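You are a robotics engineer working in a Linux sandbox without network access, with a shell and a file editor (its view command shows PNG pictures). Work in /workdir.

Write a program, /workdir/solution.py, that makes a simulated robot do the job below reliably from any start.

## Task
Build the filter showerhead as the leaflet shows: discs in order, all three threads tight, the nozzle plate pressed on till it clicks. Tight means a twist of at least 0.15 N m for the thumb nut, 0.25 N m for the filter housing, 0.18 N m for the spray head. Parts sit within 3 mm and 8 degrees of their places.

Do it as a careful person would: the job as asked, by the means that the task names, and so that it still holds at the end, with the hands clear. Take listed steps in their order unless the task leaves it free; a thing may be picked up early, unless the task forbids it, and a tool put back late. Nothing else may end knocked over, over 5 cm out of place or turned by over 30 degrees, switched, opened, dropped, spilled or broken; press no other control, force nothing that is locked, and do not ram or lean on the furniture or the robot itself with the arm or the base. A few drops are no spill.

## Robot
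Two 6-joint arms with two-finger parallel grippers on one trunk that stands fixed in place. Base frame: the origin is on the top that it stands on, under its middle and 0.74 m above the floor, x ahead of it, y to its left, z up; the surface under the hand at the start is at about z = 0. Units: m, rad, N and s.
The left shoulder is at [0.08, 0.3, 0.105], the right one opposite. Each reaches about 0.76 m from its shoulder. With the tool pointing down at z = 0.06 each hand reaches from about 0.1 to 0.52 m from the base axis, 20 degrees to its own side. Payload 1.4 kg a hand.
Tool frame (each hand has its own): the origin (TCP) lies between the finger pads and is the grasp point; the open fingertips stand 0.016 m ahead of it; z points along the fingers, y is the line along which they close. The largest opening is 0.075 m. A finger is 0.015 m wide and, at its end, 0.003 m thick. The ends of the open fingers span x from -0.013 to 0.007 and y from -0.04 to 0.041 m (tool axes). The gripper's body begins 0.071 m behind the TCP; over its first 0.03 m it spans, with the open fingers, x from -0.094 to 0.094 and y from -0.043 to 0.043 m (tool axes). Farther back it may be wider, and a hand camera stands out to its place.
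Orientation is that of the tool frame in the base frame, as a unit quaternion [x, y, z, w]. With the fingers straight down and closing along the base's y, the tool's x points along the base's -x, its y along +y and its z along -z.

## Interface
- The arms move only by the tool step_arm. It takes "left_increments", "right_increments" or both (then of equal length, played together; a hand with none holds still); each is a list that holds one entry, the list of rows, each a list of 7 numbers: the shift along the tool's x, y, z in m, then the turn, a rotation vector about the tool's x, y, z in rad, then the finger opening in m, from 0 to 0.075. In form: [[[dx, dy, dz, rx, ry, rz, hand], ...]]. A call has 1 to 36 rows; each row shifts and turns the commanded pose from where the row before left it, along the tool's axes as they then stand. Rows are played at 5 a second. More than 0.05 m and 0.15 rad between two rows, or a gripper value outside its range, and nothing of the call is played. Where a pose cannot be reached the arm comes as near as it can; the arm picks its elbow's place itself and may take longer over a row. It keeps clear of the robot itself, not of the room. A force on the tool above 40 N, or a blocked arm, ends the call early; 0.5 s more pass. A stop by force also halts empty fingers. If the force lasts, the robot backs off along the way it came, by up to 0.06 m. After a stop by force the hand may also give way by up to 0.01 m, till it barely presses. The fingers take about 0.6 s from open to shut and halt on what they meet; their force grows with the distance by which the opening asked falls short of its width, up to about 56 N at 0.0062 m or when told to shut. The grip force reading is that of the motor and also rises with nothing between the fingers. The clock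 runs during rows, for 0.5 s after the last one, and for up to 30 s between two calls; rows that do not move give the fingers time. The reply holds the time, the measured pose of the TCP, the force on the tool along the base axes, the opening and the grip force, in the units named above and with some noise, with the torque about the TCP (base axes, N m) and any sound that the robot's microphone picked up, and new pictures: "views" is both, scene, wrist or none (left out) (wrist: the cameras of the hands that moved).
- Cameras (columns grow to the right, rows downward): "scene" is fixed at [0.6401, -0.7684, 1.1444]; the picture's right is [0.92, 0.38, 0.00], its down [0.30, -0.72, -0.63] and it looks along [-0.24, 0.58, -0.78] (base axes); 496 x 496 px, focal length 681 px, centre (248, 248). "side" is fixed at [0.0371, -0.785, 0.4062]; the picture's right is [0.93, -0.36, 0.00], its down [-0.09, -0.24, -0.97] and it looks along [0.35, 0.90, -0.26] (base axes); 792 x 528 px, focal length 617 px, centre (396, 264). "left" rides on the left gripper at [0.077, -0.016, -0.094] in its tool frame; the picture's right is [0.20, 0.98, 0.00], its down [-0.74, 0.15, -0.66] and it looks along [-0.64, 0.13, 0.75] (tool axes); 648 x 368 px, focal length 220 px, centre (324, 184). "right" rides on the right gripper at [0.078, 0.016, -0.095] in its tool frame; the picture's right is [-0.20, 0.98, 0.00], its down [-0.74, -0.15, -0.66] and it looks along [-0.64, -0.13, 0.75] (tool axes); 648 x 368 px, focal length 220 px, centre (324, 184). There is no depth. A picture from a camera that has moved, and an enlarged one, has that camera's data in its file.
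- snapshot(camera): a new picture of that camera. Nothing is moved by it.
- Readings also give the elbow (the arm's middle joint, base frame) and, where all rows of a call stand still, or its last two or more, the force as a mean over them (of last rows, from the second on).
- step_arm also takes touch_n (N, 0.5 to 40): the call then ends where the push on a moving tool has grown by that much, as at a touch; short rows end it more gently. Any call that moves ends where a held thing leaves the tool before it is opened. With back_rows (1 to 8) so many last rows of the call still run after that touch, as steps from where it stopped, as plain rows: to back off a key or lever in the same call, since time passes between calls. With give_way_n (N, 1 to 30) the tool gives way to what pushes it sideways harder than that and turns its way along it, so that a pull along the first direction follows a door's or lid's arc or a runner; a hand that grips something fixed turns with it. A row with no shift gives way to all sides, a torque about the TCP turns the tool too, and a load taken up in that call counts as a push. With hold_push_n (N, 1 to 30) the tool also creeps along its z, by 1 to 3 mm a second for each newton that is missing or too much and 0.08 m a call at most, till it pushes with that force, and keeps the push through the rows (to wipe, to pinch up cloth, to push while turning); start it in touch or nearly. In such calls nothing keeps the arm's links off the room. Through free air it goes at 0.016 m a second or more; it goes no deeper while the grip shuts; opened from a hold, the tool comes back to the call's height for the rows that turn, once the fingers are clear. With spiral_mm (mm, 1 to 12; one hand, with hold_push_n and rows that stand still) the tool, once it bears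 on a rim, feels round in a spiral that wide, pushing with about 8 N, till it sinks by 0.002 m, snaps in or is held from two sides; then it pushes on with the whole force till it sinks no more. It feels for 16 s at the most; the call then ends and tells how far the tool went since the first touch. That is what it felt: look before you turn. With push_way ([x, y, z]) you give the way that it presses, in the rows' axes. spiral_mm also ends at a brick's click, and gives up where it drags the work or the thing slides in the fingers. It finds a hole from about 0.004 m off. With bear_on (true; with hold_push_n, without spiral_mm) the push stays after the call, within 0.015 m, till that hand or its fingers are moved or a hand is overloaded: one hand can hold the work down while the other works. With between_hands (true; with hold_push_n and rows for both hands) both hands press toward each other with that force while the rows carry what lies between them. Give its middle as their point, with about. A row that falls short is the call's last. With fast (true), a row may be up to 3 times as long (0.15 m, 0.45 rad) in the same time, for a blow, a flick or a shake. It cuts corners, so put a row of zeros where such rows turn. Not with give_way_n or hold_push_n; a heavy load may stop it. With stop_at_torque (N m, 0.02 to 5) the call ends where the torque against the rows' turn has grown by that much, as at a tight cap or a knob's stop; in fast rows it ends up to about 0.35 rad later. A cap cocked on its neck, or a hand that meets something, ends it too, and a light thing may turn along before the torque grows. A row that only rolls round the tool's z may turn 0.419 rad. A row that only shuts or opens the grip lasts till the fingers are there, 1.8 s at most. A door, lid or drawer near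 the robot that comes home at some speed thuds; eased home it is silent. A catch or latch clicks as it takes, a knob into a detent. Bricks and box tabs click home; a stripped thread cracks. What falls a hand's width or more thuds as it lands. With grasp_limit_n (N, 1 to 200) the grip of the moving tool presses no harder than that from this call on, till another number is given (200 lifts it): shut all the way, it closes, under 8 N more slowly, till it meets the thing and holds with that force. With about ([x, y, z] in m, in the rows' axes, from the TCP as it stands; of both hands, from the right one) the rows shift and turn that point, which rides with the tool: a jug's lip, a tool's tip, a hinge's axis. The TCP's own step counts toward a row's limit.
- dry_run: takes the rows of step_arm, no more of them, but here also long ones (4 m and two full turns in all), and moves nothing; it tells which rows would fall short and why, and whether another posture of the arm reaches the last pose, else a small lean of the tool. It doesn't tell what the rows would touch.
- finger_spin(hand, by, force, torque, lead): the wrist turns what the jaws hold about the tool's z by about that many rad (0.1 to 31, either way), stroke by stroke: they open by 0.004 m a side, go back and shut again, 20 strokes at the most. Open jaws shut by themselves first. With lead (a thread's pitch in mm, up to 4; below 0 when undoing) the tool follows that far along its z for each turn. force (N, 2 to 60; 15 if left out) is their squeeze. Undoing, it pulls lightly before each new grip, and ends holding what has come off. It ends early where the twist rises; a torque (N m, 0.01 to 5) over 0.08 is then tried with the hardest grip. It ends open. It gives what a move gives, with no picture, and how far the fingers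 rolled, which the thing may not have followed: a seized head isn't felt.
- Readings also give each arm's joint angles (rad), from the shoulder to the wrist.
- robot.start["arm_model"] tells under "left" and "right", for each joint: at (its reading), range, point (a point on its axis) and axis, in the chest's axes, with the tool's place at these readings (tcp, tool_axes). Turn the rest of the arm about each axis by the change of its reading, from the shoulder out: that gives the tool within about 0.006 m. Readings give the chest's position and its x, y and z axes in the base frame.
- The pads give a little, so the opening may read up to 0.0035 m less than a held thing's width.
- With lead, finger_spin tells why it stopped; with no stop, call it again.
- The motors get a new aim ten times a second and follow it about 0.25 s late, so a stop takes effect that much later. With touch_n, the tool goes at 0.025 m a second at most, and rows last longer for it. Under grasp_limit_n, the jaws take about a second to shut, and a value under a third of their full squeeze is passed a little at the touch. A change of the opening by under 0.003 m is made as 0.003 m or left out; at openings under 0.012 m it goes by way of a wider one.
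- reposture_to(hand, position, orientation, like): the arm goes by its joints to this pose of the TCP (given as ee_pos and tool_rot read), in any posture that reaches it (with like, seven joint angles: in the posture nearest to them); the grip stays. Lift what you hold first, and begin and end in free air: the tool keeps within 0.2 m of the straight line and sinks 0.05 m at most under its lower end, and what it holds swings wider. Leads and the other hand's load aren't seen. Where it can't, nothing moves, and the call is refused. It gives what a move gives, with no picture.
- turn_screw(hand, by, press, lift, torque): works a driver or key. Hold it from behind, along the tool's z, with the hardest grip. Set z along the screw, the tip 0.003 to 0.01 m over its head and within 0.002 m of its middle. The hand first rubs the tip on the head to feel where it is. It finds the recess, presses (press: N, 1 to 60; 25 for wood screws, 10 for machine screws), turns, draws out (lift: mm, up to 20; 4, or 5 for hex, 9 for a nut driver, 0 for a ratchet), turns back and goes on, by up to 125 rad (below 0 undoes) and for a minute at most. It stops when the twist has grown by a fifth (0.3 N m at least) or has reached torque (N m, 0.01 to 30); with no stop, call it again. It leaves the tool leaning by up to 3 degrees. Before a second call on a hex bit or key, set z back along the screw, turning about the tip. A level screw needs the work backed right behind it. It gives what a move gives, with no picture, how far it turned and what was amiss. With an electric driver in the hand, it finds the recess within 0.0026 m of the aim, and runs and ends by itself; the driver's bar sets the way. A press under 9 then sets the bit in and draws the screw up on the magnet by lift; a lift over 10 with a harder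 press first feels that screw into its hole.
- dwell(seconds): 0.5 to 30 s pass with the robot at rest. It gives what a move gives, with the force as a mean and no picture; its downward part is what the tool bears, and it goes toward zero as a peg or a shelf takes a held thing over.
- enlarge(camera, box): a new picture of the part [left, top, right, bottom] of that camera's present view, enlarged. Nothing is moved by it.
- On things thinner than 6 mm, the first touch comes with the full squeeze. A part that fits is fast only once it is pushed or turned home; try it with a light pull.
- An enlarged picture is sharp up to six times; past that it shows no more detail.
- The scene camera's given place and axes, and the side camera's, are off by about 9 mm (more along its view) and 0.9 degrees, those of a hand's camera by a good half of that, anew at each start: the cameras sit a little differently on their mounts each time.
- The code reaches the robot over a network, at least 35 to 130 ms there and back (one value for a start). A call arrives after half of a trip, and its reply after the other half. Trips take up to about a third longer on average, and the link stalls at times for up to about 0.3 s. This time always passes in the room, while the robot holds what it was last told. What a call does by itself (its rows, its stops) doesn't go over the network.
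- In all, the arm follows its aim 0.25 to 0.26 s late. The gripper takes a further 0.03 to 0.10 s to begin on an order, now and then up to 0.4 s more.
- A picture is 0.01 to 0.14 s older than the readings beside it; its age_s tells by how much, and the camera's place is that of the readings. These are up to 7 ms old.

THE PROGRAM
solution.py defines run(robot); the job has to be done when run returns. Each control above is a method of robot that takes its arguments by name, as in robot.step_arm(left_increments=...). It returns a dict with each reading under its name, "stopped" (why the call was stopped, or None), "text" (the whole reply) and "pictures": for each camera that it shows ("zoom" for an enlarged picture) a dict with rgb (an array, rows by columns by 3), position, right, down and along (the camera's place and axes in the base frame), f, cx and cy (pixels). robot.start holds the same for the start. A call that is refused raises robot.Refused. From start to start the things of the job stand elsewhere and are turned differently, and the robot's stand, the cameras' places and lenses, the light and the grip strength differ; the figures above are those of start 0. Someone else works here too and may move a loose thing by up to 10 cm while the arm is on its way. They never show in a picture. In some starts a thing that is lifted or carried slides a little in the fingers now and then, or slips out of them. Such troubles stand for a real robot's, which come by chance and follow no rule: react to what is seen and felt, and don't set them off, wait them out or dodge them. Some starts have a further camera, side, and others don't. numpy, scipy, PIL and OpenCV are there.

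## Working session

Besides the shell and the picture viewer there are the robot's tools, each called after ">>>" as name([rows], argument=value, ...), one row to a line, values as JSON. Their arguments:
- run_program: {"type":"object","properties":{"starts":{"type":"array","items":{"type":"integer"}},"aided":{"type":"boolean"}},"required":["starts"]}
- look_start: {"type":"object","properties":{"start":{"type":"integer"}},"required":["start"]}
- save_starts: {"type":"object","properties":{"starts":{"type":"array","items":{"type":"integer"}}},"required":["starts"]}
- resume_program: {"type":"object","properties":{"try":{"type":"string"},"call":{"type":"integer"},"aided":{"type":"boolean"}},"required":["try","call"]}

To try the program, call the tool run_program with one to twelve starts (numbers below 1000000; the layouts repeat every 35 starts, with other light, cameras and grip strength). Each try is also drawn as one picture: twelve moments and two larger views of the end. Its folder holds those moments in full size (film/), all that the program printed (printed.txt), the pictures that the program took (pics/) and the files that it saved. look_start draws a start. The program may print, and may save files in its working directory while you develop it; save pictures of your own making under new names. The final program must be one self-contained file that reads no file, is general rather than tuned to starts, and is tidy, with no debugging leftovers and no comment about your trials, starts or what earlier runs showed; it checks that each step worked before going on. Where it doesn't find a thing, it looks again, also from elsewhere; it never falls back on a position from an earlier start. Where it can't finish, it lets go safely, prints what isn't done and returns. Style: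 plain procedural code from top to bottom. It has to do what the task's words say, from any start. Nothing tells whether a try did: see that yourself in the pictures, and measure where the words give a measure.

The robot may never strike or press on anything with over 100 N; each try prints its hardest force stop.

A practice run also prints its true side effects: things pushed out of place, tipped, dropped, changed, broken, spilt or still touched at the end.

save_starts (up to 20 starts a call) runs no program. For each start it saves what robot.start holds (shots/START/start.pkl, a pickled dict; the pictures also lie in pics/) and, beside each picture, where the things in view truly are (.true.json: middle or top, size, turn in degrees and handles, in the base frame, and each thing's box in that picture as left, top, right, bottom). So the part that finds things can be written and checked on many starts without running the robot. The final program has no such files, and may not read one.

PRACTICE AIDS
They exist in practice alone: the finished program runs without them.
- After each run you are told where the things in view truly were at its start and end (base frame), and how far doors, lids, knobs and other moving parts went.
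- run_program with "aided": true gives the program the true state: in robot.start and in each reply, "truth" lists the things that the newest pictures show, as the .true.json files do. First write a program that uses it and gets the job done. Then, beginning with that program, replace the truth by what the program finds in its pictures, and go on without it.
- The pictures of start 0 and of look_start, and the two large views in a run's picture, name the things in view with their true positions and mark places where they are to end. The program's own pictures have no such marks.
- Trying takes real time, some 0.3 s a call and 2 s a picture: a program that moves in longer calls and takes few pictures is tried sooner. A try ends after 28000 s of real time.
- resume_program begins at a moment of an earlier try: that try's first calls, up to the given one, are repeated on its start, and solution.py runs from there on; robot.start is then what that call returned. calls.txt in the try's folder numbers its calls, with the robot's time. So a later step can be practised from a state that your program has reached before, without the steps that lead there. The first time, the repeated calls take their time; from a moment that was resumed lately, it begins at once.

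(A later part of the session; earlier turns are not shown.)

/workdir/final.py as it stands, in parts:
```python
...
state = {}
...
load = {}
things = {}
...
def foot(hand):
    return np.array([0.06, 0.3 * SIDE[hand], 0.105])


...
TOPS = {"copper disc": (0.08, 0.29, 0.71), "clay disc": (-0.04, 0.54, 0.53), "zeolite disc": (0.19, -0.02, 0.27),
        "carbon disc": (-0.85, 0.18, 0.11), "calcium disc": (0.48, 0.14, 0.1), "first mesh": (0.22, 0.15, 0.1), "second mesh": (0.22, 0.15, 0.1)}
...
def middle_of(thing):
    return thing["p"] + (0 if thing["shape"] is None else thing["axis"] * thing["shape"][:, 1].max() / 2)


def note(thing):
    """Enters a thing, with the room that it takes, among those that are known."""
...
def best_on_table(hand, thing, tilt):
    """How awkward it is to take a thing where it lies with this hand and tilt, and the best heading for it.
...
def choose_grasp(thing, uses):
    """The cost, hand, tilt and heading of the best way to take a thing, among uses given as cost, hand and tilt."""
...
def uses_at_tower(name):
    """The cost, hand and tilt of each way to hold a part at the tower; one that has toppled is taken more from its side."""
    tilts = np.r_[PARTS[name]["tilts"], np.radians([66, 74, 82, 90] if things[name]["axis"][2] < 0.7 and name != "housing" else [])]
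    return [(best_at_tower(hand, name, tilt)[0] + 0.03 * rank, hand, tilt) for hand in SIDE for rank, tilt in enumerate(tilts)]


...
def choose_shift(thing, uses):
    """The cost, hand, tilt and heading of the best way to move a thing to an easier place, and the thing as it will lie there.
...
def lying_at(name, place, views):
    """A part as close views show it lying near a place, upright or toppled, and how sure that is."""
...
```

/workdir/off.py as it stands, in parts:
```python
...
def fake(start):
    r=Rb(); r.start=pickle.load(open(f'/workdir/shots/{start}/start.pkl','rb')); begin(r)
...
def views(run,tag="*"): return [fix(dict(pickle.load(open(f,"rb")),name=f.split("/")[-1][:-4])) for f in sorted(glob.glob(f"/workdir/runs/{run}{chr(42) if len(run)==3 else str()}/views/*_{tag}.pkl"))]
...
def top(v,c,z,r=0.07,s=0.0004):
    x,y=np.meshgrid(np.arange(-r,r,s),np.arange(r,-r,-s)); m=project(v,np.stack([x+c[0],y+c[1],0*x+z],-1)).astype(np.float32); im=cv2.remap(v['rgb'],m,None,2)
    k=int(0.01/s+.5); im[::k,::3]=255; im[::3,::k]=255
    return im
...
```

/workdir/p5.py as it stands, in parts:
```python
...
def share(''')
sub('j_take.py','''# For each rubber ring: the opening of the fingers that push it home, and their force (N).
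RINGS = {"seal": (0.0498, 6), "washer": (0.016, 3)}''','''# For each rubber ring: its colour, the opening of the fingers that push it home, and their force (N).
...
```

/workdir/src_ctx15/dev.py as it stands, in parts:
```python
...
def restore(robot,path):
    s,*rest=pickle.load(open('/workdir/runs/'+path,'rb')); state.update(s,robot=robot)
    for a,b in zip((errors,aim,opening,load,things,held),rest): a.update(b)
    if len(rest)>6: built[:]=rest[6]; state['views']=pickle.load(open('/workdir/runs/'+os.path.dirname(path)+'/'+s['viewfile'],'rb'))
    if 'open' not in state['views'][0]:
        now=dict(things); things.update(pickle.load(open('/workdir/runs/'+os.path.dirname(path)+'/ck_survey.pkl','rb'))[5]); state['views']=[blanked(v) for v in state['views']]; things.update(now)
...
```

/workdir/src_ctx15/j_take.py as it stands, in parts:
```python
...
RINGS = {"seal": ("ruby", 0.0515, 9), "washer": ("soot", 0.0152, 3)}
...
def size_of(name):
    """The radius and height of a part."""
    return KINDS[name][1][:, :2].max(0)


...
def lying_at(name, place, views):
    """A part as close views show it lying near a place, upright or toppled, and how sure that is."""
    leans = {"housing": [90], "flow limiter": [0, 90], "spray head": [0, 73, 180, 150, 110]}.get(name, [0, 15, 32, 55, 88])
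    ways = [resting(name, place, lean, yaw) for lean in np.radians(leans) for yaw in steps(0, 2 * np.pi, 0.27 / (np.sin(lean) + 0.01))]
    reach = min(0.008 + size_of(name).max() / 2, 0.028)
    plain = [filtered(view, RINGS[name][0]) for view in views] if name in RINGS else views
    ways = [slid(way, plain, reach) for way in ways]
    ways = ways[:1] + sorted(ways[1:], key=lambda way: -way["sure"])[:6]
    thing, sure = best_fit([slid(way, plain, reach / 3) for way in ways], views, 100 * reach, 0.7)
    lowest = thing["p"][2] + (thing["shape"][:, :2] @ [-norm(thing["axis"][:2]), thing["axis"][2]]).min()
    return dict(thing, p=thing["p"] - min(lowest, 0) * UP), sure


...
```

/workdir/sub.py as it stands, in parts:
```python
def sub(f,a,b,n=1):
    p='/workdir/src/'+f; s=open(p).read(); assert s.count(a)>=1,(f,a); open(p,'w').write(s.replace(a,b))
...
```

>>> run_program(starts=[1050,1051,1052,1055,1056,1079], aided=true)

```text
start 1050: the program ran to its end; ended at 2157 s after 1365 calls; force stops 0; side effects: none; picture: runs/084_start1050/film.png
truly, at the start (base frame, m): housing seal middle [0.332, -0.222, 0.019], turned -85.0 degrees; mesh screen middle [0.548, -0.107, 0.004], turned 136.0 degrees; copper filter disc middle [0.422, 0.104, 0.007], turned -140.0 degrees; calcium filter disc middle [0.309, 0.22, 0.007], turned 124.0 degrees; carbon filter disc middle [0.504, 0.269, 0.007], turned 155.0 degrees; clay filter disc middle [0.542, 0.103, 0.007], turned 165.0 degrees; zeolite filter disc middle [0.411, 0.199, 0.007], turned 30.0 degrees; mesh screen middle [0.247, 0.054, 0.004], turned -2.0 degrees; flow limiter middle [0.33, -0.131, 0.01], turned 85.0 degrees; rubber washer middle [0.34, -0.28, 0.02], turned -90.0 degrees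; thumb nut middle [0.33, 0.102, 0.007], turned -65.0 degrees; filter housing middle [0.605, -0.172, 0.029], turned 79.0 degrees; spray head middle [0.299, -0.025, 0.031], turned 76.0 degrees; nozzle plate middle [0.427, -0.155, 0.007], turned -76.0 degrees; leaflet middle [0.715, 0.176, 0.133], turned -90.0 degrees
truly, at the end (base frame, m): housing seal middle [0.41, -0.05, 0.063], turned -62.0 degrees; mesh screen middle [0.411, -0.049, 0.151], turned 138.0 degrees; copper filter disc middle [0.411, -0.05, 0.089], turned 166.0 degrees; calcium filter disc middle [0.411, -0.05, 0.101], turned 43.0 degrees; carbon filter disc middle [0.411, -0.05, 0.114], turned 75.0 degrees; clay filter disc middle [0.411, -0.05, 0.127], turned 156.0 degrees; zeolite filter disc middle [0.41, -0.049, 0.14], turned 19.0 degrees; mesh screen middle [0.41, -0.05, 0.078], turned 23.0 degrees; flow limiter middle [0.41, -0.05, 0.195], turned 73.0 degrees; rubber washer middle [0.41, -0.05, 0.198], turned -52.0 degrees; thumb nut middle [0.41, -0.05, 0.161], turned -40.0 degrees; filter housing middle [0.41, -0.05, 0.131], turned 145.0 degrees; spray head middle [0.41, -0.05, 0.214], turned 39.0 degrees; nozzle plate middle [0.41, -0.05, 0.243], turned -124.0 degrees

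start 1051: the program ran to its end; ended at 2304 s after 1456 calls; force stops 0; side effects: none; picture: runs/084_start1051/film.png
truly, at the start (base frame, m): housing seal middle [0.24, -0.215, 0.02], turned -90.0 degrees; mesh screen middle [0.389, 0.05, 0.004], turned -146.0 degrees; copper filter disc middle [0.333, 0.194, 0.007], turned 17.0 degrees; calcium filter disc middle [0.428, 0.343, 0.007], turned 17.0 degrees; carbon filter disc middle [0.412, 0.167, 0.007], turned -112.0 degrees; clay filter disc middle [0.108, 0.07, 0.007], turned -76.0 degrees; zeolite filter disc middle [0.227, 0.227, 0.007], turned 176.0 degrees; mesh screen middle [0.449, -0.111, 0.004], turned 86.0 degrees; flow limiter middle [0.319, -0.216, 0.01], turned 46.0 degrees; rubber washer middle [0.24, -0.28, 0.02], turned -90.0 degrees; thumb nut middle [0.397, 0.246, 0.007], turned -84.0 degrees; filter housing middle [0.462, -0.464, 0.029], turned -77.0 degrees; spray head middle [0.443, -0.269, 0.031], turned 107.0 degrees; nozzle plate middle [0.15, -0.078, 0.007], turned -151.0 degrees; leaflet middle [0.589, 0.225, 0.133], turned -91.0 degrees; masking tape middle [0.63, -0.61, 0.013], turned -95.0 degrees
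truly, at the end (base frame, m): housing seal middle [0.31, -0.049, 0.063], turned -4.0 degrees; mesh screen middle [0.31, -0.05, 0.151], turned -168.0 degrees; copper filter disc middle [0.31, -0.051, 0.088], turned -18.0 degrees; calcium filter disc middle [0.31, -0.05, 0.101], turned -49.0 degrees; carbon filter disc middle [0.311, -0.05, 0.114], turned -157.0 degrees; clay filter disc middle [0.31, -0.05, 0.127], turned 1.0 degrees; zeolite filter disc middle [0.309, -0.05, 0.14], turned 54.0 degrees; mesh screen middle [0.311, -0.05, 0.078], turned 108.0 degrees; flow limiter middle [0.31, -0.05, 0.195], turned 74.0 degrees; rubber washer middle [0.31, -0.05, 0.199], turned -142.0 degrees; thumb nut middle [0.31, -0.05, 0.161], turned -142.0 degrees; filter housing middle [0.31, -0.05, 0.131], turned -137.0 degrees; spray head middle [0.31, -0.05, 0.214], turned 137.0 degrees; nozzle plate middle [0.31, -0.05, 0.243], turned -127.0 degrees; leaflet middle [0.589, 0.225, 0.133], turned -91.0 degrees

start 1052: the program ran to its end; ended at 2812 s after 1509 calls; force stops 0; side effects: none; picture: runs/084_start1052/film.png
truly, at the start (base frame, m): housing seal middle [0.34, -0.215, 0.02], turned -90.0 degrees; mesh screen middle [0.306, 0.05, 0.004], turned -8.0 degrees; copper filter disc middle [0.174, 0.219, 0.007], turned 117.0 degrees; calcium filter disc middle [0.514, -0.141, 0.007], turned -2.0 degrees; carbon filter disc middle [0.393, 0.057, 0.007], turned -52.0 degrees; clay filter disc middle [0.225, 0.084, 0.007], turned -126.0 degrees; zeolite filter disc middle [0.443, 0.291, 0.007], turned -33.0 degrees; mesh screen middle [0.505, -0.015, 0.004], turned 82.0 degrees; flow limiter middle [0.457, -0.177, 0.01], turned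 42.0 degrees; rubber washer middle [0.34, -0.28, 0.02], turned -90.0 degrees; thumb nut middle [0.44, 0.129, 0.007], turned -9.0 degrees; filter housing middle [0.554, -0.393, 0.029], turned -13.0 degrees; spray head middle [0.293, -0.123, 0.031], turned -63.0 degrees; nozzle plate middle [0.334, -0.477, 0.007], turned -164.0 degrees; leaflet middle [0.672, 0.128, 0.133], turned -90.0 degrees
truly, at the end (base frame, m): housing seal middle [0.411, -0.051, 0.063], turned -81.0 degrees; mesh screen middle [0.409, -0.05, 0.151], turned -151.0 degrees; copper filter disc middle [0.411, -0.05, 0.089], turned -26.0 degrees; calcium filter disc middle [0.41, -0.05, 0.101], turned 8.0 degrees; carbon filter disc middle [0.41, -0.05, 0.114], turned -103.0 degrees; clay filter disc middle [0.41, -0.05, 0.127], turned -166.0 degrees; zeolite filter disc middle [0.409, -0.05, 0.14], turned 158.0 degrees; mesh screen middle [0.411, -0.05, 0.078], turned 18.0 degrees; flow limiter middle [0.457, -0.177, 0.01], turned 42.0 degrees; rubber washer middle [0.34, -0.28, 0.02], turned -90.0 degrees; thumb nut middle [0.41, -0.05, 0.161], turned -90.0 degrees; filter housing middle [0.555, 0.173, 0.052], turned 47.0 degrees; spray head middle [0.293, -0.123, 0.031], turned -63.0 degrees; nozzle plate middle [0.334, -0.477, 0.007], turned -164.0 degrees
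A mishap: the calcium disc slipped out of the fingers.
A mishap: the calcium disc slipped out of the fingers.
A mishap: the clay disc slipped out of the fingers.
A mishap: the housing slipped out of the fingers.
A mishap: the housing could not be picked up.
Stopped: the housing is nowhere to be seen. Not done: housing, flow limiter, washer, spray head, nozzle plate.

start 1055: the program ran to its end; ended at 2382 s after 1436 calls; force stops 0; side effects: none; picture: runs/084_start1055/film.png
truly, at the start (base frame, m): housing seal middle [0.29, -0.165, 0.02], turned -90.0 degrees; mesh screen middle [0.246, 0.003, 0.004], turned 132.0 degrees; copper filter disc middle [0.337, 0.367, 0.007], turned 33.0 degrees; calcium filter disc middle [0.458, -0.046, 0.007], turned -131.0 degrees; carbon filter disc middle [0.321, 0.213, 0.007], turned -31.0 degrees; clay filter disc middle [0.399, 0.167, 0.007], turned -167.0 degrees; zeolite filter disc middle [0.232, 0.242, 0.007], turned 163.0 degrees; mesh screen middle [0.399, 0.289, 0.004], turned 11.0 degrees; flow limiter middle [0.296, -0.37, 0.01], turned 5.0 degrees; thumb nut middle [0.483, 0.194, 0.007], turned 160.0 degrees; filter housing middle [0.576, -0.175, 0.029], turned 85.0 degrees; spray head middle [0.45, -0.27, 0.031], turned -165.0 degrees; nozzle plate middle [0.393, -0.376, 0.007], turned 51.0 degrees; leaflet middle [0.643, 0.159, 0.133], turned -86.0 degrees; masking tape middle [0.68, -0.56, 0.013], turned -95.0 degrees
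truly, at the end (base frame, m): housing seal middle [0.36, -0.001, 0.063], turned -69.0 degrees; mesh screen middle [0.36, -0.001, 0.078], turned 160.0 degrees; copper filter disc middle [0.36, -0.001, 0.088], turned -21.0 degrees; calcium filter disc middle [0.361, 0.0, 0.101], turned -173.0 degrees; carbon filter disc middle [0.36, -0.001, 0.114], turned -57.0 degrees; clay filter disc middle [0.36, -0.001, 0.127], turned 165.0 degrees; zeolite filter disc middle [0.36, -0.001, 0.14], turned 76.0 degrees; mesh screen middle [0.36, 0.0, 0.151], turned -33.0 degrees; flow limiter middle [0.36, 0.0, 0.195], turned 70.0 degrees; thumb nut middle [0.36, 0.0, 0.161], turned 106.0 degrees; filter housing middle [0.36, 0.0, 0.131], turned -52.0 degrees; spray head middle [0.36, 0.0, 0.214], turned -143.0 degrees; nozzle plate middle [0.36, 0.0, 0.243], turned 105.0 degrees; leaflet middle [0.643, 0.159, 0.133], turned -86.0 degrees
A mishap: the seal is not seen in the fingers.
A mishap: the housing slipped out of the fingers.
A mishap: the washer slipped out of the fingers.
A mishap: neither hand can take the washer.

start 1056: the program ran to its end; ended at 2117 s after 1354 calls; force stops 0; side effects: none; picture: runs/084_start1056/film.png
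truly, at the start (base frame, m): housing seal middle [0.198, -0.009, 0.02], turned -131.0 degrees; mesh screen middle [0.334, 0.312, 0.004], turned 43.0 degrees; copper filter disc middle [0.522, 0.054, 0.007], turned -78.0 degrees; calcium filter disc middle [0.396, 0.396, 0.007], turned 35.0 degrees; carbon filter disc middle [0.52, 0.272, 0.007], turned 69.0 degrees; clay filter disc middle [0.353, 0.193, 0.007], turned -97.0 degrees; zeolite filter disc middle [0.457, 0.162, 0.007], turned 99.0 degrees; mesh screen middle [0.639, 0.193, 0.004], turned -101.0 degrees; flow limiter middle [0.012, -0.182, 0.01], turned -26.0 degrees; rubber washer middle [0.152, -0.052, 0.016], turned -142.0 degrees; thumb nut middle [0.46, 0.025, 0.007], turned -117.0 degrees; filter housing middle [0.194, -0.166, 0.029], turned -133.0 degrees; spray head middle [0.389, -0.046, 0.031], turned -71.0 degrees; nozzle plate middle [0.234, 0.129, 0.007], turned 30.0 degrees; leaflet middle [0.691, -0.003, 0.133], turned -131.0 degrees
truly, at the end (base frame, m): housing seal middle [0.361, 0.063, 0.063], turned 143.0 degrees; mesh screen middle [0.361, 0.064, 0.078], turned -22.0 degrees; copper filter disc middle [0.361, 0.064, 0.088], turned -90.0 degrees; calcium filter disc middle [0.361, 0.063, 0.101], turned -18.0 degrees; carbon filter disc middle [0.361, 0.063, 0.114], turned 38.0 degrees; clay filter disc middle [0.361, 0.063, 0.127], turned -114.0 degrees; zeolite filter disc middle [0.361, 0.063, 0.14], turned 79.0 degrees; mesh screen middle [0.361, 0.063, 0.151], turned -126.0 degrees; flow limiter middle [0.36, 0.063, 0.195], turned 65.0 degrees; rubber washer middle [0.361, 0.064, 0.198], turned -134.0 degrees; thumb nut middle [0.361, 0.064, 0.161], turned -94.0 degrees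; filter housing middle [0.361, 0.064, 0.131], turned -119.0 degrees; spray head middle [0.361, 0.064, 0.214], turned -128.0 degrees; nozzle plate middle [0.361, 0.064, 0.243], turned 72.0 degrees; masking tape middle [0.191, -0.559, 0.013], turned -140.0 degrees

start 1079: the program ran to its end; ended at 2242 s after 1321 calls; force stops 0; side effects: none; picture: runs/084_start1079/film.png
truly, at the start (base frame, m): housing seal middle [0.124, -0.004, 0.02], turned -135.0 degrees; mesh screen middle [0.47, 0.103, 0.004], turned -84.0 degrees; copper filter disc middle [0.309, 0.356, 0.007], turned 57.0 degrees; calcium filter disc middle [0.436, 0.242, 0.007], turned -130.0 degrees; carbon filter disc middle [0.378, 0.032, 0.007], turned 10.0 degrees; clay filter disc middle [0.208, 0.276, 0.007], turned 91.0 degrees; zeolite filter disc middle [0.139, 0.134, 0.007], turned 77.0 degrees; mesh screen middle [0.499, 0.303, 0.004], turned -77.0 degrees; flow limiter middle [0.063, 0.124, 0.01], turned -44.0 degrees; rubber washer middle [0.08, -0.046, 0.016], turned -144.0 degrees; thumb nut middle [0.507, 0.161, 0.007], turned -99.0 degrees; filter housing middle [0.219, -0.041, 0.029], turned -60.0 degrees; spray head middle [0.261, -0.125, 0.031], turned -86.0 degrees; nozzle plate middle [0.008, -0.12, 0.007], turned 11.0 degrees; leaflet middle [0.695, 0.052, 0.133], turned -132.0 degrees; masking tape middle [0.12, -0.559, 0.013], turned -140.0 degrees
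truly, at the end (base frame, m): housing seal middle [0.29, 0.064, 0.063], turned -138.0 degrees; mesh screen middle [0.291, 0.063, 0.151], turned -112.0 degrees; copper filter disc middle [0.291, 0.064, 0.089], turned -2.0 degrees; calcium filter disc middle [0.291, 0.064, 0.101], turned -170.0 degrees; carbon filter disc middle [0.29, 0.063, 0.114], turned 27.0 degrees; clay filter disc middle [0.29, 0.063, 0.127], turned 1.0 degrees; zeolite filter disc middle [0.291, 0.063, 0.14], turned 15.0 degrees; mesh screen middle [0.29, 0.063, 0.078], turned 149.0 degrees; flow limiter middle [0.29, 0.063, 0.195], turned -95.0 degrees; rubber washer middle [0.29, 0.064, 0.198], turned -75.0 degrees; thumb nut middle [0.29, 0.064, 0.161], turned -132.0 degrees; filter housing middle [0.29, 0.064, 0.131], turned -86.0 degrees; spray head middle [0.29, 0.064, 0.214], turned -90.0 degrees; nozzle plate middle [0.29, 0.064, 0.243], turned -103.0 degrees; masking tape middle [0.12, -0.559, 0.013], turned -140.0 degrees
The housing does not sit in its place yet.
```

```bash
cd /workdir && grep -n -A120 "checkpoint thumb nut" runs/084_start1052/log.txt | cut -c1-170; for s in 1050 1051 1055 1056 1079; do echo $s; grep -c "heard: snap" runs/084_start$s/log.txt; grep "twists" runs/084_start$s/log.txt | awk '{print $(NF-2),$(NF-1),$NF}' | tr '\n' ';'; done
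```

```text
228:== checkpoint thumb nut call 966 t 1570.3 cpu 153 MB 524 wall 35501
229-housing None inf shift (np.float64(0.14009412793908507), 'right')
230-  take [120.   0.] [ 509. -354.   29.] [ 0.73 -0.69  0.01]
231-  look 969 housing 0.56 [ 0.3 -0.   0.2] [ 0.72 -0.7   0.01]
232-  look 972 housing 0.50 [ 0.5 -0.5 -0.1] [ 0.72 -0.7   0.01]
233-  at [-1.4  0.3  0.2]
234-  grip n978 F [-1.2 -0.7  0.1] w 0.0573 g 60.0
235-housing left 0.1 shift (inf,)
236-  take [66.  0.] [247. 103.  29.] [0.5  0.87 0.  ]
237-  look 1000 housing 0.55 [-0.1  4.8 -0.3] [0.49 0.87 0.01]
238-  look 1002 housing 0.63 [0.8 0.5 1.6] [ 0.49  0.87 -0.  ]
239-  at [ 0.3  0.2 -0.2]
240-  grip n1011 F [-0.7  0.6  1. ] w 0.0563 g 60.0
241-STOP 1013 stopped in row 10 (left hand): the held thing left the tool; the commanded pose is now the measured one
242-  TEXT 1013 heard: thud
243-TROUBLE the housing slipped out of the fingers
244-  TRUE housing [548 174  53] tilt 130 yaw 46.0 size [0.058, 0.058, 0.131]
245-  sighted 0.65 [505. 125.]
246-  sighted 0.63 [467.   9.]
247-  sighted 0.58 [457.  64.]
248-  found 0.25 [522.  95.  30.] [-0.    1.    0.01]
249-  found 0.18 [447.   0.  29.] [-1.    0.01 -0.01]
250-  found 0.22 [494.  71.  35.] [-0.01 -1.    0.03]
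251-  found 0.09 [381.  85.  29.] [ 0.97  0.25 -0.  ]
252-  sighted 0.52 [542. 178.]
253-  sighted 0.52 [534. 122.]
254-  sighted 0.47 [509. 112.]
255-  found 0.27 [527. 209.  29.] [ 0.01  1.   -0.02]
256-  found 0.25 [524. 105.  30.] [-0.01 -1.    0.  ]
257-  found 0.25 [521. 109.  29.] [-0.  1.  0.]
258-  sighted 0.5 [532. 207.]
259-  sighted 0.42 [ 642. -466.]
260-  sighted 0.4 [670. 528.]
261-  found 0.29 [532. 212.  29.] [ 0.01  1.   -0.  ]
262-housing left 1.56 shift (np.float64(1.3551669121130367), 'left')
263-  take [100. 168.] [531. 146.  29.] [ 0.01  1.   -0.  ]
264-  look 1134 housing 0.11 [9.2 2.5 2.6] [0.04 1.   0.03]
265-  sighted 0.71 [455. 114.]
266-  sighted 0.64 [486.  31.]
267-  sighted 0.59 [494.  70.]
268-  found 0.2 [493. 126.  36.] [-0.    1.    0.01]
269-  found 0.16 [459.  32.  29.] [-1.    0.01 -0.01]
270-  found 0.17 [519.  34.  29.] [-0.01 -1.    0.01]
271-  found 0.29 [531. 213.  29.] [ 0.01  1.   -0.  ]
272-housing left 1.8 shift (np.float64(1.8670043901994382), 'left')
273-  take [ 90. 168.] [531. 147.  29.] [ 0.01  1.   -0.  ]
274-  look 1163 housing 0.19 [12.4  0.5  7.4] [0.01 1.   0.01]
275-  sighted 0.67 [456. 111.]
276-  sighted 0.6 [487.  36.]
277-  sighted 0.57 [479.  63.]
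278-  found 0.19 [494. 124.  35.] [-0.01 -1.    0.01]
279-  found 0.21 [480.  14.  41.] [-0.01  1.    0.01]
280-  found 0.16 [499.  57.  30.] [-0.    1.    0.01]
281-  found 0.3 [531. 213.  29.] [ 0.01  1.   -0.  ]
282-housing left 2.06 shift (np.float64(2.1066030353669873), 'left')
283-  take [ 90. 168.] [530. 147.  29.] [ 0.01  1.   -0.  ]
284-  look 1192 housing 0.21 [14.3 -0.4  1.2] [ 0.01  1.   -0.  ]
285-  sighted 0.69 [455. 112.]
286-  sighted 0.67 [478.  73.]
287-  sighted 0.61 [480.  10.]
288-  found 0.19 [492. 127.  36.] [-0.02 -1.    0.02]
289-  found 0.19 [504.  73.  29.] [0. 1. 0.]
290-  found 0.18 [482.  42.  30.] [0.   1.   0.01]
291-  found 0.3 [531. 213.  29.] [0. 1. 0.]
292-housing left 2.35 shift (np.float64(2.393883106511181), 'left')
293-  take [ 90. 168.] [531. 147.  29.] [0. 1. 0.]
294-  look 1221 housing 0.21 [14.1 -0.   1.7] [0.01 1.   0.01]
295-  sighted 0.67 [456. 113.]
296-  sighted 0.59 [485.   1.]
297-  sighted 0.58 [479.  57.]
298-  found 0.19 [493. 103.  36.] [0.   1.   0.01]
299-  found 0.17 [492.  34.  29.] [0. 1. 0.]
300-  found 0.18 [498.  61.  30.] [-0.    1.    0.01]
301-  found 0.29 [534. 208.  30.] [-0.01 -1.    0.01]
302-housing left 1.36 shift (np.float64(1.3633873766869433), 'left')
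303-  take [90. 12.] [534. 273.  29.] [-0.01 -1.    0.01]
304-  look 1250 housing 0.23 [ 3.5 -1.5  8.3] [-0.01 -1.    0.03]
305-  sighted 0.72 [465. 104.]
306-  sighted 0.67 [483.  86.]
307-  sighted 0.64 [479.  10.]
308-  found 0.21 [500. 109.  32.] [0.   1.   0.01]
309-  found 0.19 [510.  77.  29.] [-0.    1.    0.01]
310-  found 0.19 [481.  46.  31.] [-0.    1.    0.01]
311-  found 0.27 [523. 205.  29.] [ 0.01 -1.   -0.01]
312-  sighted 0.53 [541. 122.]
313-  sighted 0.52 [531. 215.]
314-  sighted 0.51 [545. 174.]
315-  found 0.24 [525. 104.  30.] [ 0.   -1.    0.01]
316-  found 0.24 [528. 223.  29.] [ 0.01  1.   -0.01]
317-  found 0.28 [526. 195.  29.] [-0. -1.  0.]
318-housing left 1.33 shift (np.float64(1.6229451982379683), 'left')
319-  take [84. 12.] [526. 260.  29.] [-0. -1.  0.]
320-  look 1328 housing 0.28 [12.9  1.7  2.5] [-0.   -1.    0.01]
321-housing left 2.55 shift (np.float64(3.700865396517892), 'left')
322-  take [78. 18.] [539. 262.  31.] [-0.   -1.    0.01]
323-  look 1332 housing 0.33 [7.1 0.5 1.8] [-0.02 -1.    0.02]
324-TROUBLE the housing could not be picked up
325-  TRUE housing [555 173  52] tilt 129 yaw 47.0 size [0.058, 0.058, 0.131]
326-  sighted 0.7 [490.  27.]
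327-  sighted 0.62 [493.  71.]
328-  sighted 0.58 [459. 116.]
329-  found 0.15 [499.  31.  29.] [ 0.01 -1.   -0.01]
330-  found 0.23 [517.  71.  33.] [0.   1.   0.02]
331-  found 0.12 [475.  91.  34.] [0.97 0.25 0.  ]
332-  found 0.2 [534. 268.  30.] [0.01 1.   0.01]
333-  sighted 0.53 [551. 160.]
334-  sighted 0.45 [539. 213.]
335-  sighted 0.44 [527. 114.]
336-  found 0.2 [584. 155.  32.] [-0.71  0.71 -0.01]
337-  found 0.27 [528. 227.  30.] [0.01 1.   0.01]
338-  found 0.2 [526. 109.  30.] [ 0.01 -1.    0.01]
339-  sighted 0.49 [ 654. -464.]
340-  sighted 0.41 [682. 493.]
341-  sighted 0.38 [670. 531.]
342-  found 0.16 [ 662. -494.   29.] [ 0.01  1.   -0.  ]
343-  found 0.17 [668. 463.  29.] [ 0. -1.  0.]
344-  found 0.16 [661. 542.  29.] [-0.01  1.    0.  ]
345-  sighted 0.61 [480. 637.]
346-  sighted 0.56 [ 376. -155.]
347-  sighted 0.54 [499. -84.]
348-  found 0.23 [456. 656.  30.] [ 1.    0.   -0.02]
1050
1
0.31 0.32 0.32];0.48 0.38 0.41];twists [0.1 0.11];0.36 0.4 ];1051
1
0.39 0.27 0.32];0.46 0.47 0.57];0.25 0.35 0.41];1055
1
0.27 0.31 0.33];[0.19 0.37 0.75];0.27 0.26 0.59];1056
1
[0.11 0.14 0.08];0.28 0.29 0.32];0.36 0.4 0.45];0.27 0.36 0.37];1079
1
  twists [0.06] twists [0.06];0.33 0.3 0.43];0.36 0.48 0.54];0.46 0.4 0.41];0.28 0.37 0.38];
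```

View /workdir/runs/084_start1052/film.png

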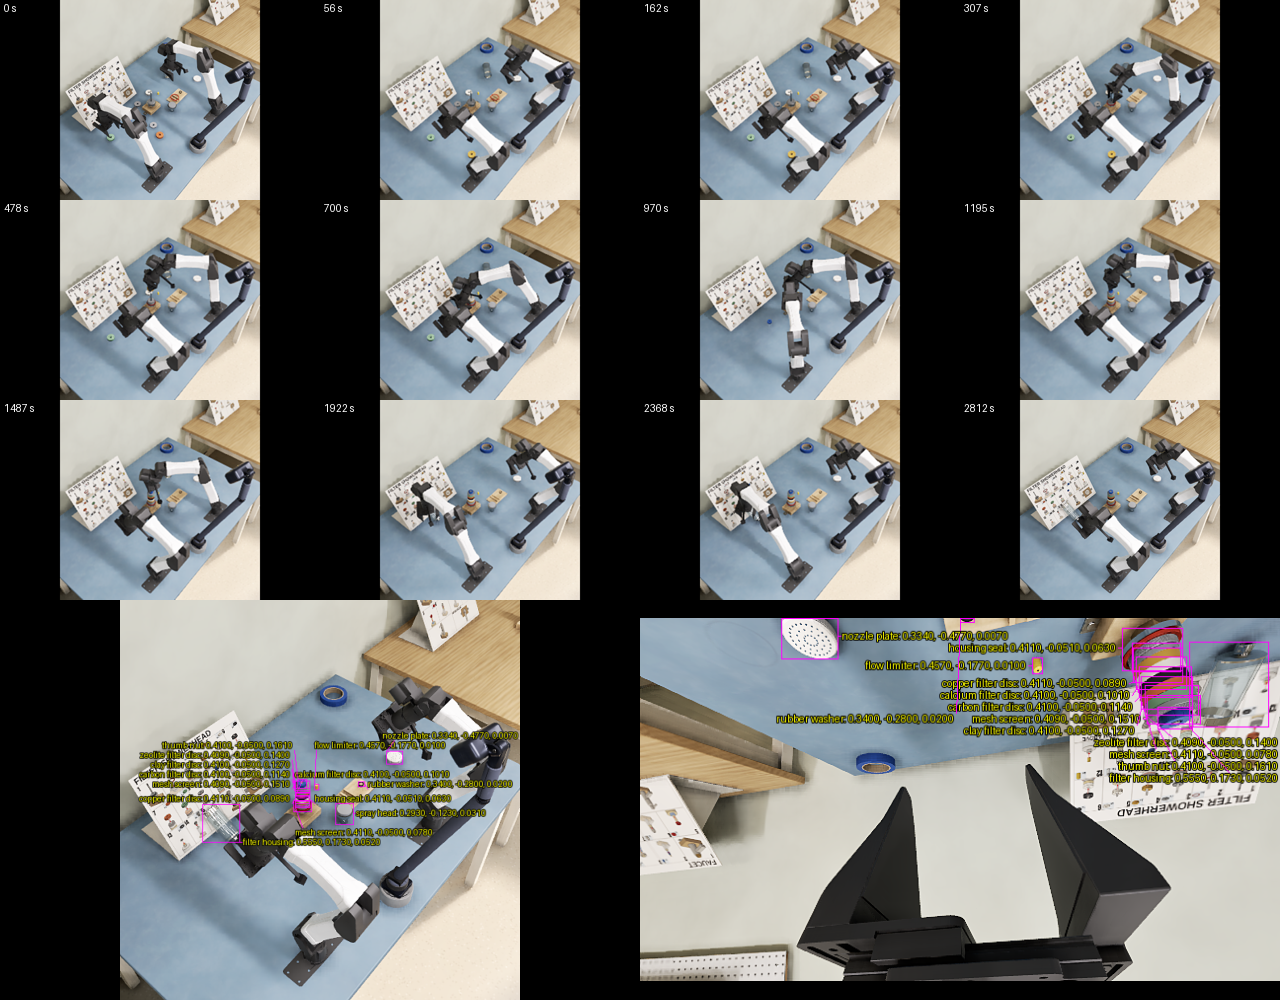

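```bash
cd /workdir && for f in runs/05[24]_*/log.txt runs/07[2789]_*/log.txt runs/08*/log.txt; do d=$(basename $(dirname $f)); last=$(grep "== checkpoint" $f | tail -1 | awk '{print $3}'); grep -A2 "^TROUBLE.*slipped" $f | grep "TROUBLE\|TRUE" | sed 's/TROUBLE the //; s/ slipped out of the fingers//; s/ size.*//; s/  TRUE [a-z ]*/ ->/' | tr '\n' '|' | sed "s/| ->/ /g; s/^/$d ($last): /; s/  */ /g"; grep -q "^TROUBLE.*slipped" $f && echo; done | cut -c1-330; ls -d runs/05[24]_* runs/07[2789]_* runs/08* | wc -l
```

```text
054_start2 (stopped): clay disc [233 78 7] tilt 0 yaw -125.0|flow limiter [ 434 -153 7] tilt 90 yaw 43.0|
054_start7 (stopped): washer [ 248 -313 3] tilt 0 yaw 153.0|washer [ 790 -446 3] tilt 91 yaw 0.0|
072_start48 (stopped): carbon disc [448 162 7] tilt 0 yaw -176.0|
072_start55 (stopped): housing [305 210 29] tilt 90 yaw 150.0|spray head [ 241 -357 24] tilt 73 yaw -153.0|
077_start48 (stopped): seal [ 352 -219 19] tilt 16 yaw -89.0|
078_start16 (stopped): washer [213 -85 11] tilt 180 yaw -42.0|
078_start17 (nozzle): housing [ 555 -201 29] tilt 90 yaw -130.0|washer|
078_start22 (stopped): spray head [ 158 -340 24] tilt 73 yaw 71.0|
078_start29 (nozzle): housing [ 401 -282 29] tilt 90 yaw -79.0|
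079_start19 (nozzle): washer [ 381 -308 8] tilt 33 yaw -13.0|
079_start21 (nozzle): washer [ 311 -274 3] tilt 0 yaw -135.0|
079_start23 (stopped): washer [ 343 -286 16] tilt 39 yaw -114.0|
079_start26 (nozzle): washer [144 -32 11] tilt 0 yaw -136.0|
080_start27 (nozzle): seal [ 338 -115 20] tilt 0 yaw -80.0|washer [237 30 3] tilt 0 yaw -21.0|
080_start32 (stopped): copper disc [271 274 7] tilt 0 yaw -58.0|copper disc [274 271 7] tilt 0 yaw -57.0|nozzle plate [ 718 -432 32] tilt 180 yaw -66.0|
081_start1035 (nozzle): zeolite disc [521 230 7] tilt 0 yaw 25.0|zeolite disc [507 6 7] tilt 0 yaw 117.0|thumb nut [366 219 7] tilt 180 yaw 94.0|flow limiter [ 189 -189 7] tilt 90 yaw -53.0|
081_start1037 (nozzle): spray head [ 423 -361 24] tilt 73 yaw 148.0|
081_start1038 (nozzle): clay disc [375 140 7] tilt 0 yaw 127.0|thumb nut [505 49 13] tilt 90 yaw 133.0|
082_start1022 (nozzle): clay disc [339 418 7] tilt 0 yaw 135.0|housing [ 464 -192 29] tilt 90 yaw -13.0|housing [219 178 29] tilt 90 yaw -178.0|washer [ 443 -307 10] tilt 90 yaw 157.0|
082_start1024 (nozzle): washer [ 332 -180 16] tilt 144 yaw 121.0|nozzle plate [184 -3 7] tilt 0 yaw 67.0|
082_start1026 (nozzle): copper disc [ 163 -246 7] tilt 0 yaw -124.0|
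083_start1018 (nozzle): calcium disc [392 398 7] tilt 0 yaw -138.0|
083_start1039 (nozzle): washer [496 -8 3] tilt 180 yaw 60.0|
083_start1048 (nozzle): washer [323 88 3] tilt 180 yaw -140.0|
084_start1052 (stopped): calcium disc [ 510 -142 7] tilt 0 yaw -3.0|calcium disc [ 511 -146 7] tilt 0 yaw -2.0|clay disc [224 86 7] tilt 0 yaw -123.0|housing [548 174 53] tilt 130 yaw 46.0|
084_start1055 (nozzle): housing [ 639 -216 29] tilt 90 yaw -26.0|washer [ 258 -348 10] tilt 90 yaw -126.0|
63
```

```bash
cd /workdir && grep -n -A28 "checkpoint flow limiter" runs/084_start1055/log.txt | cut -c1-150; grep -n -A22 "checkpoint survey" runs/084_start1055/log.txt | cut -c1-150;  grep -n -A45 "checkpoint thumb nut" runs/084_start1079/log.txt | cut -c1-150
```

```text
250:== checkpoint flow limiter call 1119 t 1833.0 cpu 141 MB 516 wall 35825
251-washer None inf shift (np.float64(0.1109048560987828), 'right')
252-  take [ 0. 24.] [ 294. -231.   14.] [-0.53 -0.28  0.8 ]
253-  look 1123 washer 0.78 [-0.5 -0.4 -0.3] [-0.56 -0.26  0.79]
254-  look 1126 washer 0.84 [0.5 0.9 0.3] [-0.53 -0.26  0.8 ]
255-  at [ 0.1 -0.2  0.2]
256-  grip n1133 F [-1.5  0.9  0.6] w 0.0204 g 5.9
257-STOP 1135 stopped in row 5 (right hand): the held thing left the tool; the commanded pose is now the measured one
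258-TROUBLE the washer slipped out of the fingers
259-  TRUE washer [ 258 -348   10] tilt 90 yaw -126.0 size [0.021, 0.02, 0.005]
260-  sighted 0.6 [ 272. -353.]
261-  sighted 0.29 [ 314. -166.]
262-  sighted 0.26 [ 278. -166.]
263-  found 0.71 [ 268. -348.   11.] [-0.8  0.6 -0. ]
264-washer None inf shift (inf, None)
265-TROUBLE neither hand can take the washer
266-  TRUE washer [ 258 -348   10] tilt 90 yaw -126.0 size [0.021, 0.02, 0.005]
267-  sighted 1.01 [ 272. -352.]
268-  sighted 0.27 [ 330. -351.]
269-  found 0.71 [ 268. -348.   11.] [ 0.81 -0.59  0.  ]
270-washer right 0.29 shift (inf,)
271-  take [90.  0.] [ 266. -346.   11.] [ 0.81 -0.59  0.  ]
272-  look 1164 washer 0.77 [ 0.6  0.2 -0.5] [ 0.81 -0.59  0.  ]
273-  look 1167 washer 0.81 [ 0.7  0.6 -0.1] [ 0.81 -0.59 -0.  ]
274-  at [0.3 0.2 0.6]
275-  grip n1175 F [-0.4  0.   0.3] w 0.0133 g 3.0
276-  tower 1180 right 0.28 [  3.1  -2.  210.8] [-15.9 -12.5] [-2.4  0.9 -0.3]
277-  tower 1181 left 0.31 [ -1.3  -1.9 213. ] [ 1.5 -1. ] [-1.4  1.5 -0. ]
278-  off [ 0.5 -3.5 -1. ] [ 1.7 -1.9]
6:== checkpoint survey call 66 t 164.4 cpu 97 MB 516 wall 33379
7-seal right 0.15 shift (inf,)
8-  take [48.  0.] [ 301. -164.   17.] [-0.    0.01  1.  ]
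9-  look 69 seal 0.69 [-0.   0.5  0.4] [-0. -0.  1.]
10-  look 72 seal 0.78 [ 0.7 -0.5 -0.1] [-0. -0.  1.]
11-  at [-0.4 -0.7  1. ]
12-  grip n85 F [-0.5  0.3  0.5] w 0.0041 g 9.2
13-  tower 91 right 0.23 [ 0.4  2.6 89.2] [-6.2  5. ] [-0.1  0.4  0.2]
14-  tower 92 left 0.23 [ 2.9  1.9 83.5] [-2.9  4.1] [-0.4  0.8 -0. ]
15-TROUBLE the seal is not seen in the fingers
16-  TRUE seal [363   2  87] tilt 19 yaw -49.0 size [0.059, 0.059, 0.005]
17-  sighted 0.88 [523. 142.]
18-  found 0.6 [524. 142.   3.] [-0.01 -0.01  1.  ]
19-seal left 0.15 shift (inf,)
20-  take [ 45. -30.] [524. 142.   0.] [-0.01 -0.01  1.  ]
21-  look 122 seal 0.53 [-1.2  0.  -1.6] [-0.01 -0.    1.  ]
22-  look 126 seal 0.72 [1.5 1.5 0.1] [ 0. -0.  1.]
23-  at [-1.  -0.2 -0.3]
24-  grip n141 F [-0.5  0.6  0.9] w 0.0037 g 12.8
25-  tower 146 left 0.52 [-0.2  0.3 81.5] [4.8 4.6] [-1.2  0.7 -0.3]
26-  tower 147 right 0.37 [-1.7  1.7 81.1] [5.3 4.3] [-2.5  0.  -0.3]
27-  off [-1.5  1.7 -0.7] [5.1 4.2]
28-  tower 149 left 0.53 [ 0.8 -0.4 83.4] [4.3 5.1] [-1.   0.6 -0.1]
171:== checkpoint thumb nut call 759 t 1278.7 cpu 130 MB 519 wall 35057
172-housing None inf shift (np.float64(0.5015383801761641), 'right')
173-  take [130.   0.] [167. -69.  28.] [0.87 0.49 0.02]
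174-  look 762 housing 0.56 [ 1.4 -0.  -0.1] [0.86 0.51 0.01]
175-  look 764 housing 0.63 [-1.3 -0.2  1.8] [0.86 0.5  0.01]
176-  at [ 0.   0.3 -0.2]
177-  grip n771 F [-0.1 -0.6  1.2] w 0.0568 g 53.8
178-housing right 0.17 shift (inf,)
179-  take [90.  0.] [ 283. -293.   29.] [0.87 0.5  0.  ]
180-  look 790 housing 0.58 [ 2.8 -1.2 -0.5] [0.86 0.5  0.02]
181-  look 792 housing 0.56 [-0.7  0.1  2.3] [ 0.87  0.5  -0.  ]
182-  at [ 0.6 -0.6  0.2]
183-  grip n801 F [-1.1 -0.1  2.4] w 0.0566 g 53.9
184-  tower 809 right 0.56 [  1.9  -0.6 161.8] [ 0.4 -0.5] [0.1 0.8 1. ]
185-  tower 810 left 0.64 [  1.    0.2 162.5] [-0.8 -0.1] [ 2.3 -0.7  0.3]
186-  off [ 2.2 -0.3 -0.8] [ 0.3 -0.6]
187-  tower 815 right 0.59 [ -2.   -2.2 160.3] [0.1 0.3] [1.8 1.6 0.7]
188-  tower 816 left 0.60 [ -2.   -0.4 161. ] [-0.8  1. ] [ 2.3 -0.7  0.3]
189-  off [-0.9 -0.9 -2.3] [0.3 0.5]
190-  sunk [ -1.4  -2.1 148.5] n819 F [-0.9  0.1 -0.3] w 0.0566 g 54.0
191-  landed [ 0.6  0.9 70.9] n829 F [2.6 3.5 1.5] w 0.0564 g 53.0
192-  screw right [ 60.  60. 130.  35.]
193-  stroke 35.0 0.06 70.7 70.3 0.0564
194-  stroke 36.0 0.02 70.3 69.0 0.057
195-  stroke 36.0 0.06 69.9 70.0 0.0574
196-  stroke 36.0 0.06 69.4 68.1 0.0574
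197-  stroke 36.0 0.03 69.0 67.8 0.0568
198-  stroke 36.0 0.06 68.6 69.1 0.0566
199-  stroke 36.0 0.06 68.2 68.3 0.0568
200-  stroke 36.0 0.01 67.8 68.0 0.0572
201-  stroke 36.0 0.09 67.4 66.5 0.0574
202-  stroke 36.0 0.02 66.9 64.9 0.0572
203-  stroke 36.0 0.11 66.5 65.7 0.0564
204-STOP 917 stopped in row 10 (right hand): the torque grew by the amount asked; the commanded pose is now the measured one
205-  twists [0.03 0.24 0.05 0.18 0.36 0.48 0.54]
206-  stroke 87.0 0.54 66.1 65.6 0.0564
207-  tower 933 left 0.49 [-2.1  0.8 68.6] [-2.4 -0.2] [ 1.  -0.5  0.4]
208-  TRUE housing [290  64 131] tilt 0 yaw -84.0 size [0.058, 0.058, 0.131]
209-  tower 937 left 0.62 [-0.5 -0.1 65.1] [-0.6 -0.8] [ 1.  -0.6  0.4]
210-  screw right [ 60.  60. 130. -15.]
211-STOP 948 stopped in row 2 (right hand): the torque grew by the amount asked; the commanded pose is now the measured one
212-  twists [0.12 0.09 0.26 0.2  0.28 0.27 0.37 0.37 0.36 0.3  0.46 0.4  0.41]
213-  stroke 120.0 0.41 65.2 65.3 0.057
214-  tower 970 left 0.57 [-0.1 -0.7 64.9] [-0.4 -0.3] [ 0.4 -0.8  0.3]
215-== checkpoint housing call 971 t 1661.9 cpu 137 MB 519 wall 35702
216-flow limiter right 0.01 shift (inf,)
```

```bash
cd /workdir && cat > ed.py <<'E'
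from sub import *
sub('j_take.py','{"housing": [90], ','{"housing": [90, 0, 50, 70, 110, 130], ')
sub('j_take.py','''    lowest = thing["p"][2] + (thing["shape"]''','''    outward = thing["p"] - foot("left" if thing["p"][1] > 0 else "right")
    if name in (*TOPS, *RINGS, "thumb nut") and thing["axis"][2] < 0.2 and thing["axis"] @ outward < 0:
        thing.update(p=thing["p"] + size_of(name)[1] * thing["axis"], axis=-thing["axis"])
    lowest = thing["p"][2] + (thing["shape"]''')
sub('j_take.py','upright or toppled, and how sure that is."""','''upright or toppled, and how sure that is.

    Of a part that stands on its edge and has two like faces, the one away from the robot counts as its top."""''')
E
python ed.py; cat mkres.py; cat res.py; ls runs/084_start1052/views | sed -n '/^101[0-9]/,/^11[0-9][0-9]/p' | tr '\n' ' '; python tr.py 084:1052:1014-1100 plain=1 cols=5 scale=0.45
```

```text
import sys
# usage: mkres.py run:call:ck ... -> res.py with table
T={}
for a in sys.argv[1:]:
    r,c,ck=a.split(':'); T[f'{r}/ck_{ck}.pkl']=float(open(f'runs/{r}/calls.txt').read().split('\n')[int(c)-1].split()[1])
open('res.py','w').write(f'RES={T}\n'); print(T)
RES={'072_start45/ck_survey.pkl': 224.5, '072_start68/ck_survey.pkl': 227.2, '072_start55/ck_survey.pkl': 227.9, '069_start17/ck_flow_limiter.pkl': 632.6}
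14
```

View /workdir/m.png

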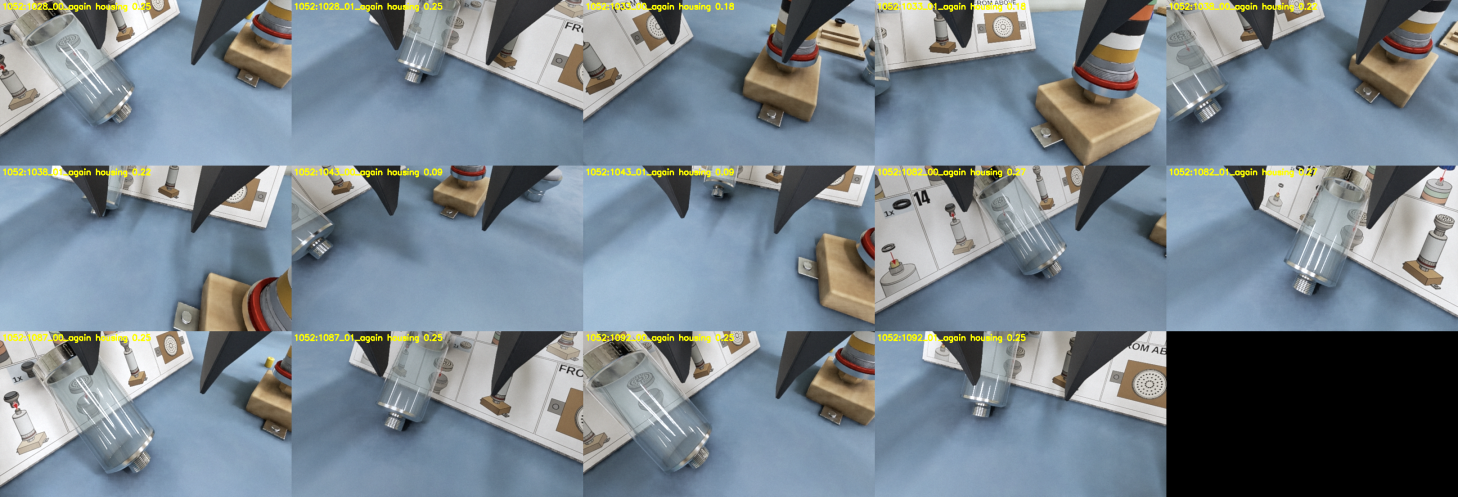

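```bash
cd /workdir && cat > t_a.py <<'E'
from off import *
import off,time
off.say=lambda *a: None
fake(0); run='084_start1052'
s,*rest=pickle.load(open(f'runs/{run}/ck_thumb_nut.pkl','rb')); restore(state['robot'],f'{run}/ck_thumb_nut.pkl')
A=views(run,'again')
for n,place in ((1028,(505,125)),(1082,(542,178)),(1087,(534,122))):
    V=[v for v in A if v['name'].startswith(str(n))]; t0=time.process_time()
    t,sure=lying_at('housing',np.array(place)/1000,V); print(n,round(sure,2),np.round(middle_of(t)*1000),t['axis'].round(2),round(time.process_time()-t0))
    if n==1082: best=t
print(things['leaflet']['p'],np.degrees(things['leaflet']['yaw']))
note(best); uses=uses_at_tower('housing'); print(choose_grasp(best,uses)); r=choose_shift(things['housing'],uses); print(r[:4])
for tilt in np.r_[60:171:10, -130:-39:10,224]: print(tilt,best_on_table('left',things['housing'],np.radians(tilt)))
E
python t_a.py
```

```text
1028 0.27 [523.  96.  29.] [ 0.01  1.   -0.  ] 4
1082 0.52 [554. 168.  52.] [-0.76 -0.11 -0.64] 3
1087 0.25 [569. 106.  60.] [ 0.43  0.64 -0.63] 3
[0.6626 0.1117 0.    ] 274.44290654342433
(inf, None, None, None)
(np.float64(0.5806967782912436), 'left', np.float64(-1.3962634015954636), np.float64(-0.10471975511965978))
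60 (np.float64(inf), np.float64(-3.141592653589793))
70 (np.float64(inf), np.float64(-3.141592653589793))
80 (np.float64(inf), np.float64(-3.141592653589793))
90 (np.float64(inf), np.float64(-3.141592653589793))
100 (np.float64(inf), np.float64(-3.141592653589793))
110 (np.float64(inf), np.float64(-3.141592653589793))
120 (np.float64(inf), np.float64(-3.141592653589793))
130 (np.float64(inf), np.float64(-3.141592653589793))
140 (np.float64(inf), np.float64(-3.141592653589793))
150 (np.float64(inf), np.float64(-3.141592653589793))
160 (np.float64(inf), np.float64(-3.141592653589793))
170 (np.float64(inf), np.float64(-3.141592653589793))
-130 (np.float64(inf), np.float64(-3.141592653589793))
-120 (np.float64(inf), np.float64(-3.141592653589793))
-110 (np.float64(inf), np.float64(-3.141592653589793))
-100 (np.float64(0.2957663569632316), np.float64(-0.10471975511965978))
-90 (np.float64(0.2532660736371017), np.float64(-0.10471975511965978))
-80 (np.float64(0.25318911867694377), np.float64(-0.10471975511965978))
-70 (np.float64(0.43791485237484995), np.float64(-0.10471975511965978))
-60 (np.float64(inf), np.float64(-3.141592653589793))
-50 (np.float64(inf), np.float64(-3.141592653589793))
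-40 (np.float64(inf), np.float64(-3.141592653589793))
224 (np.float64(inf), np.float64(-3.141592653589793))
```

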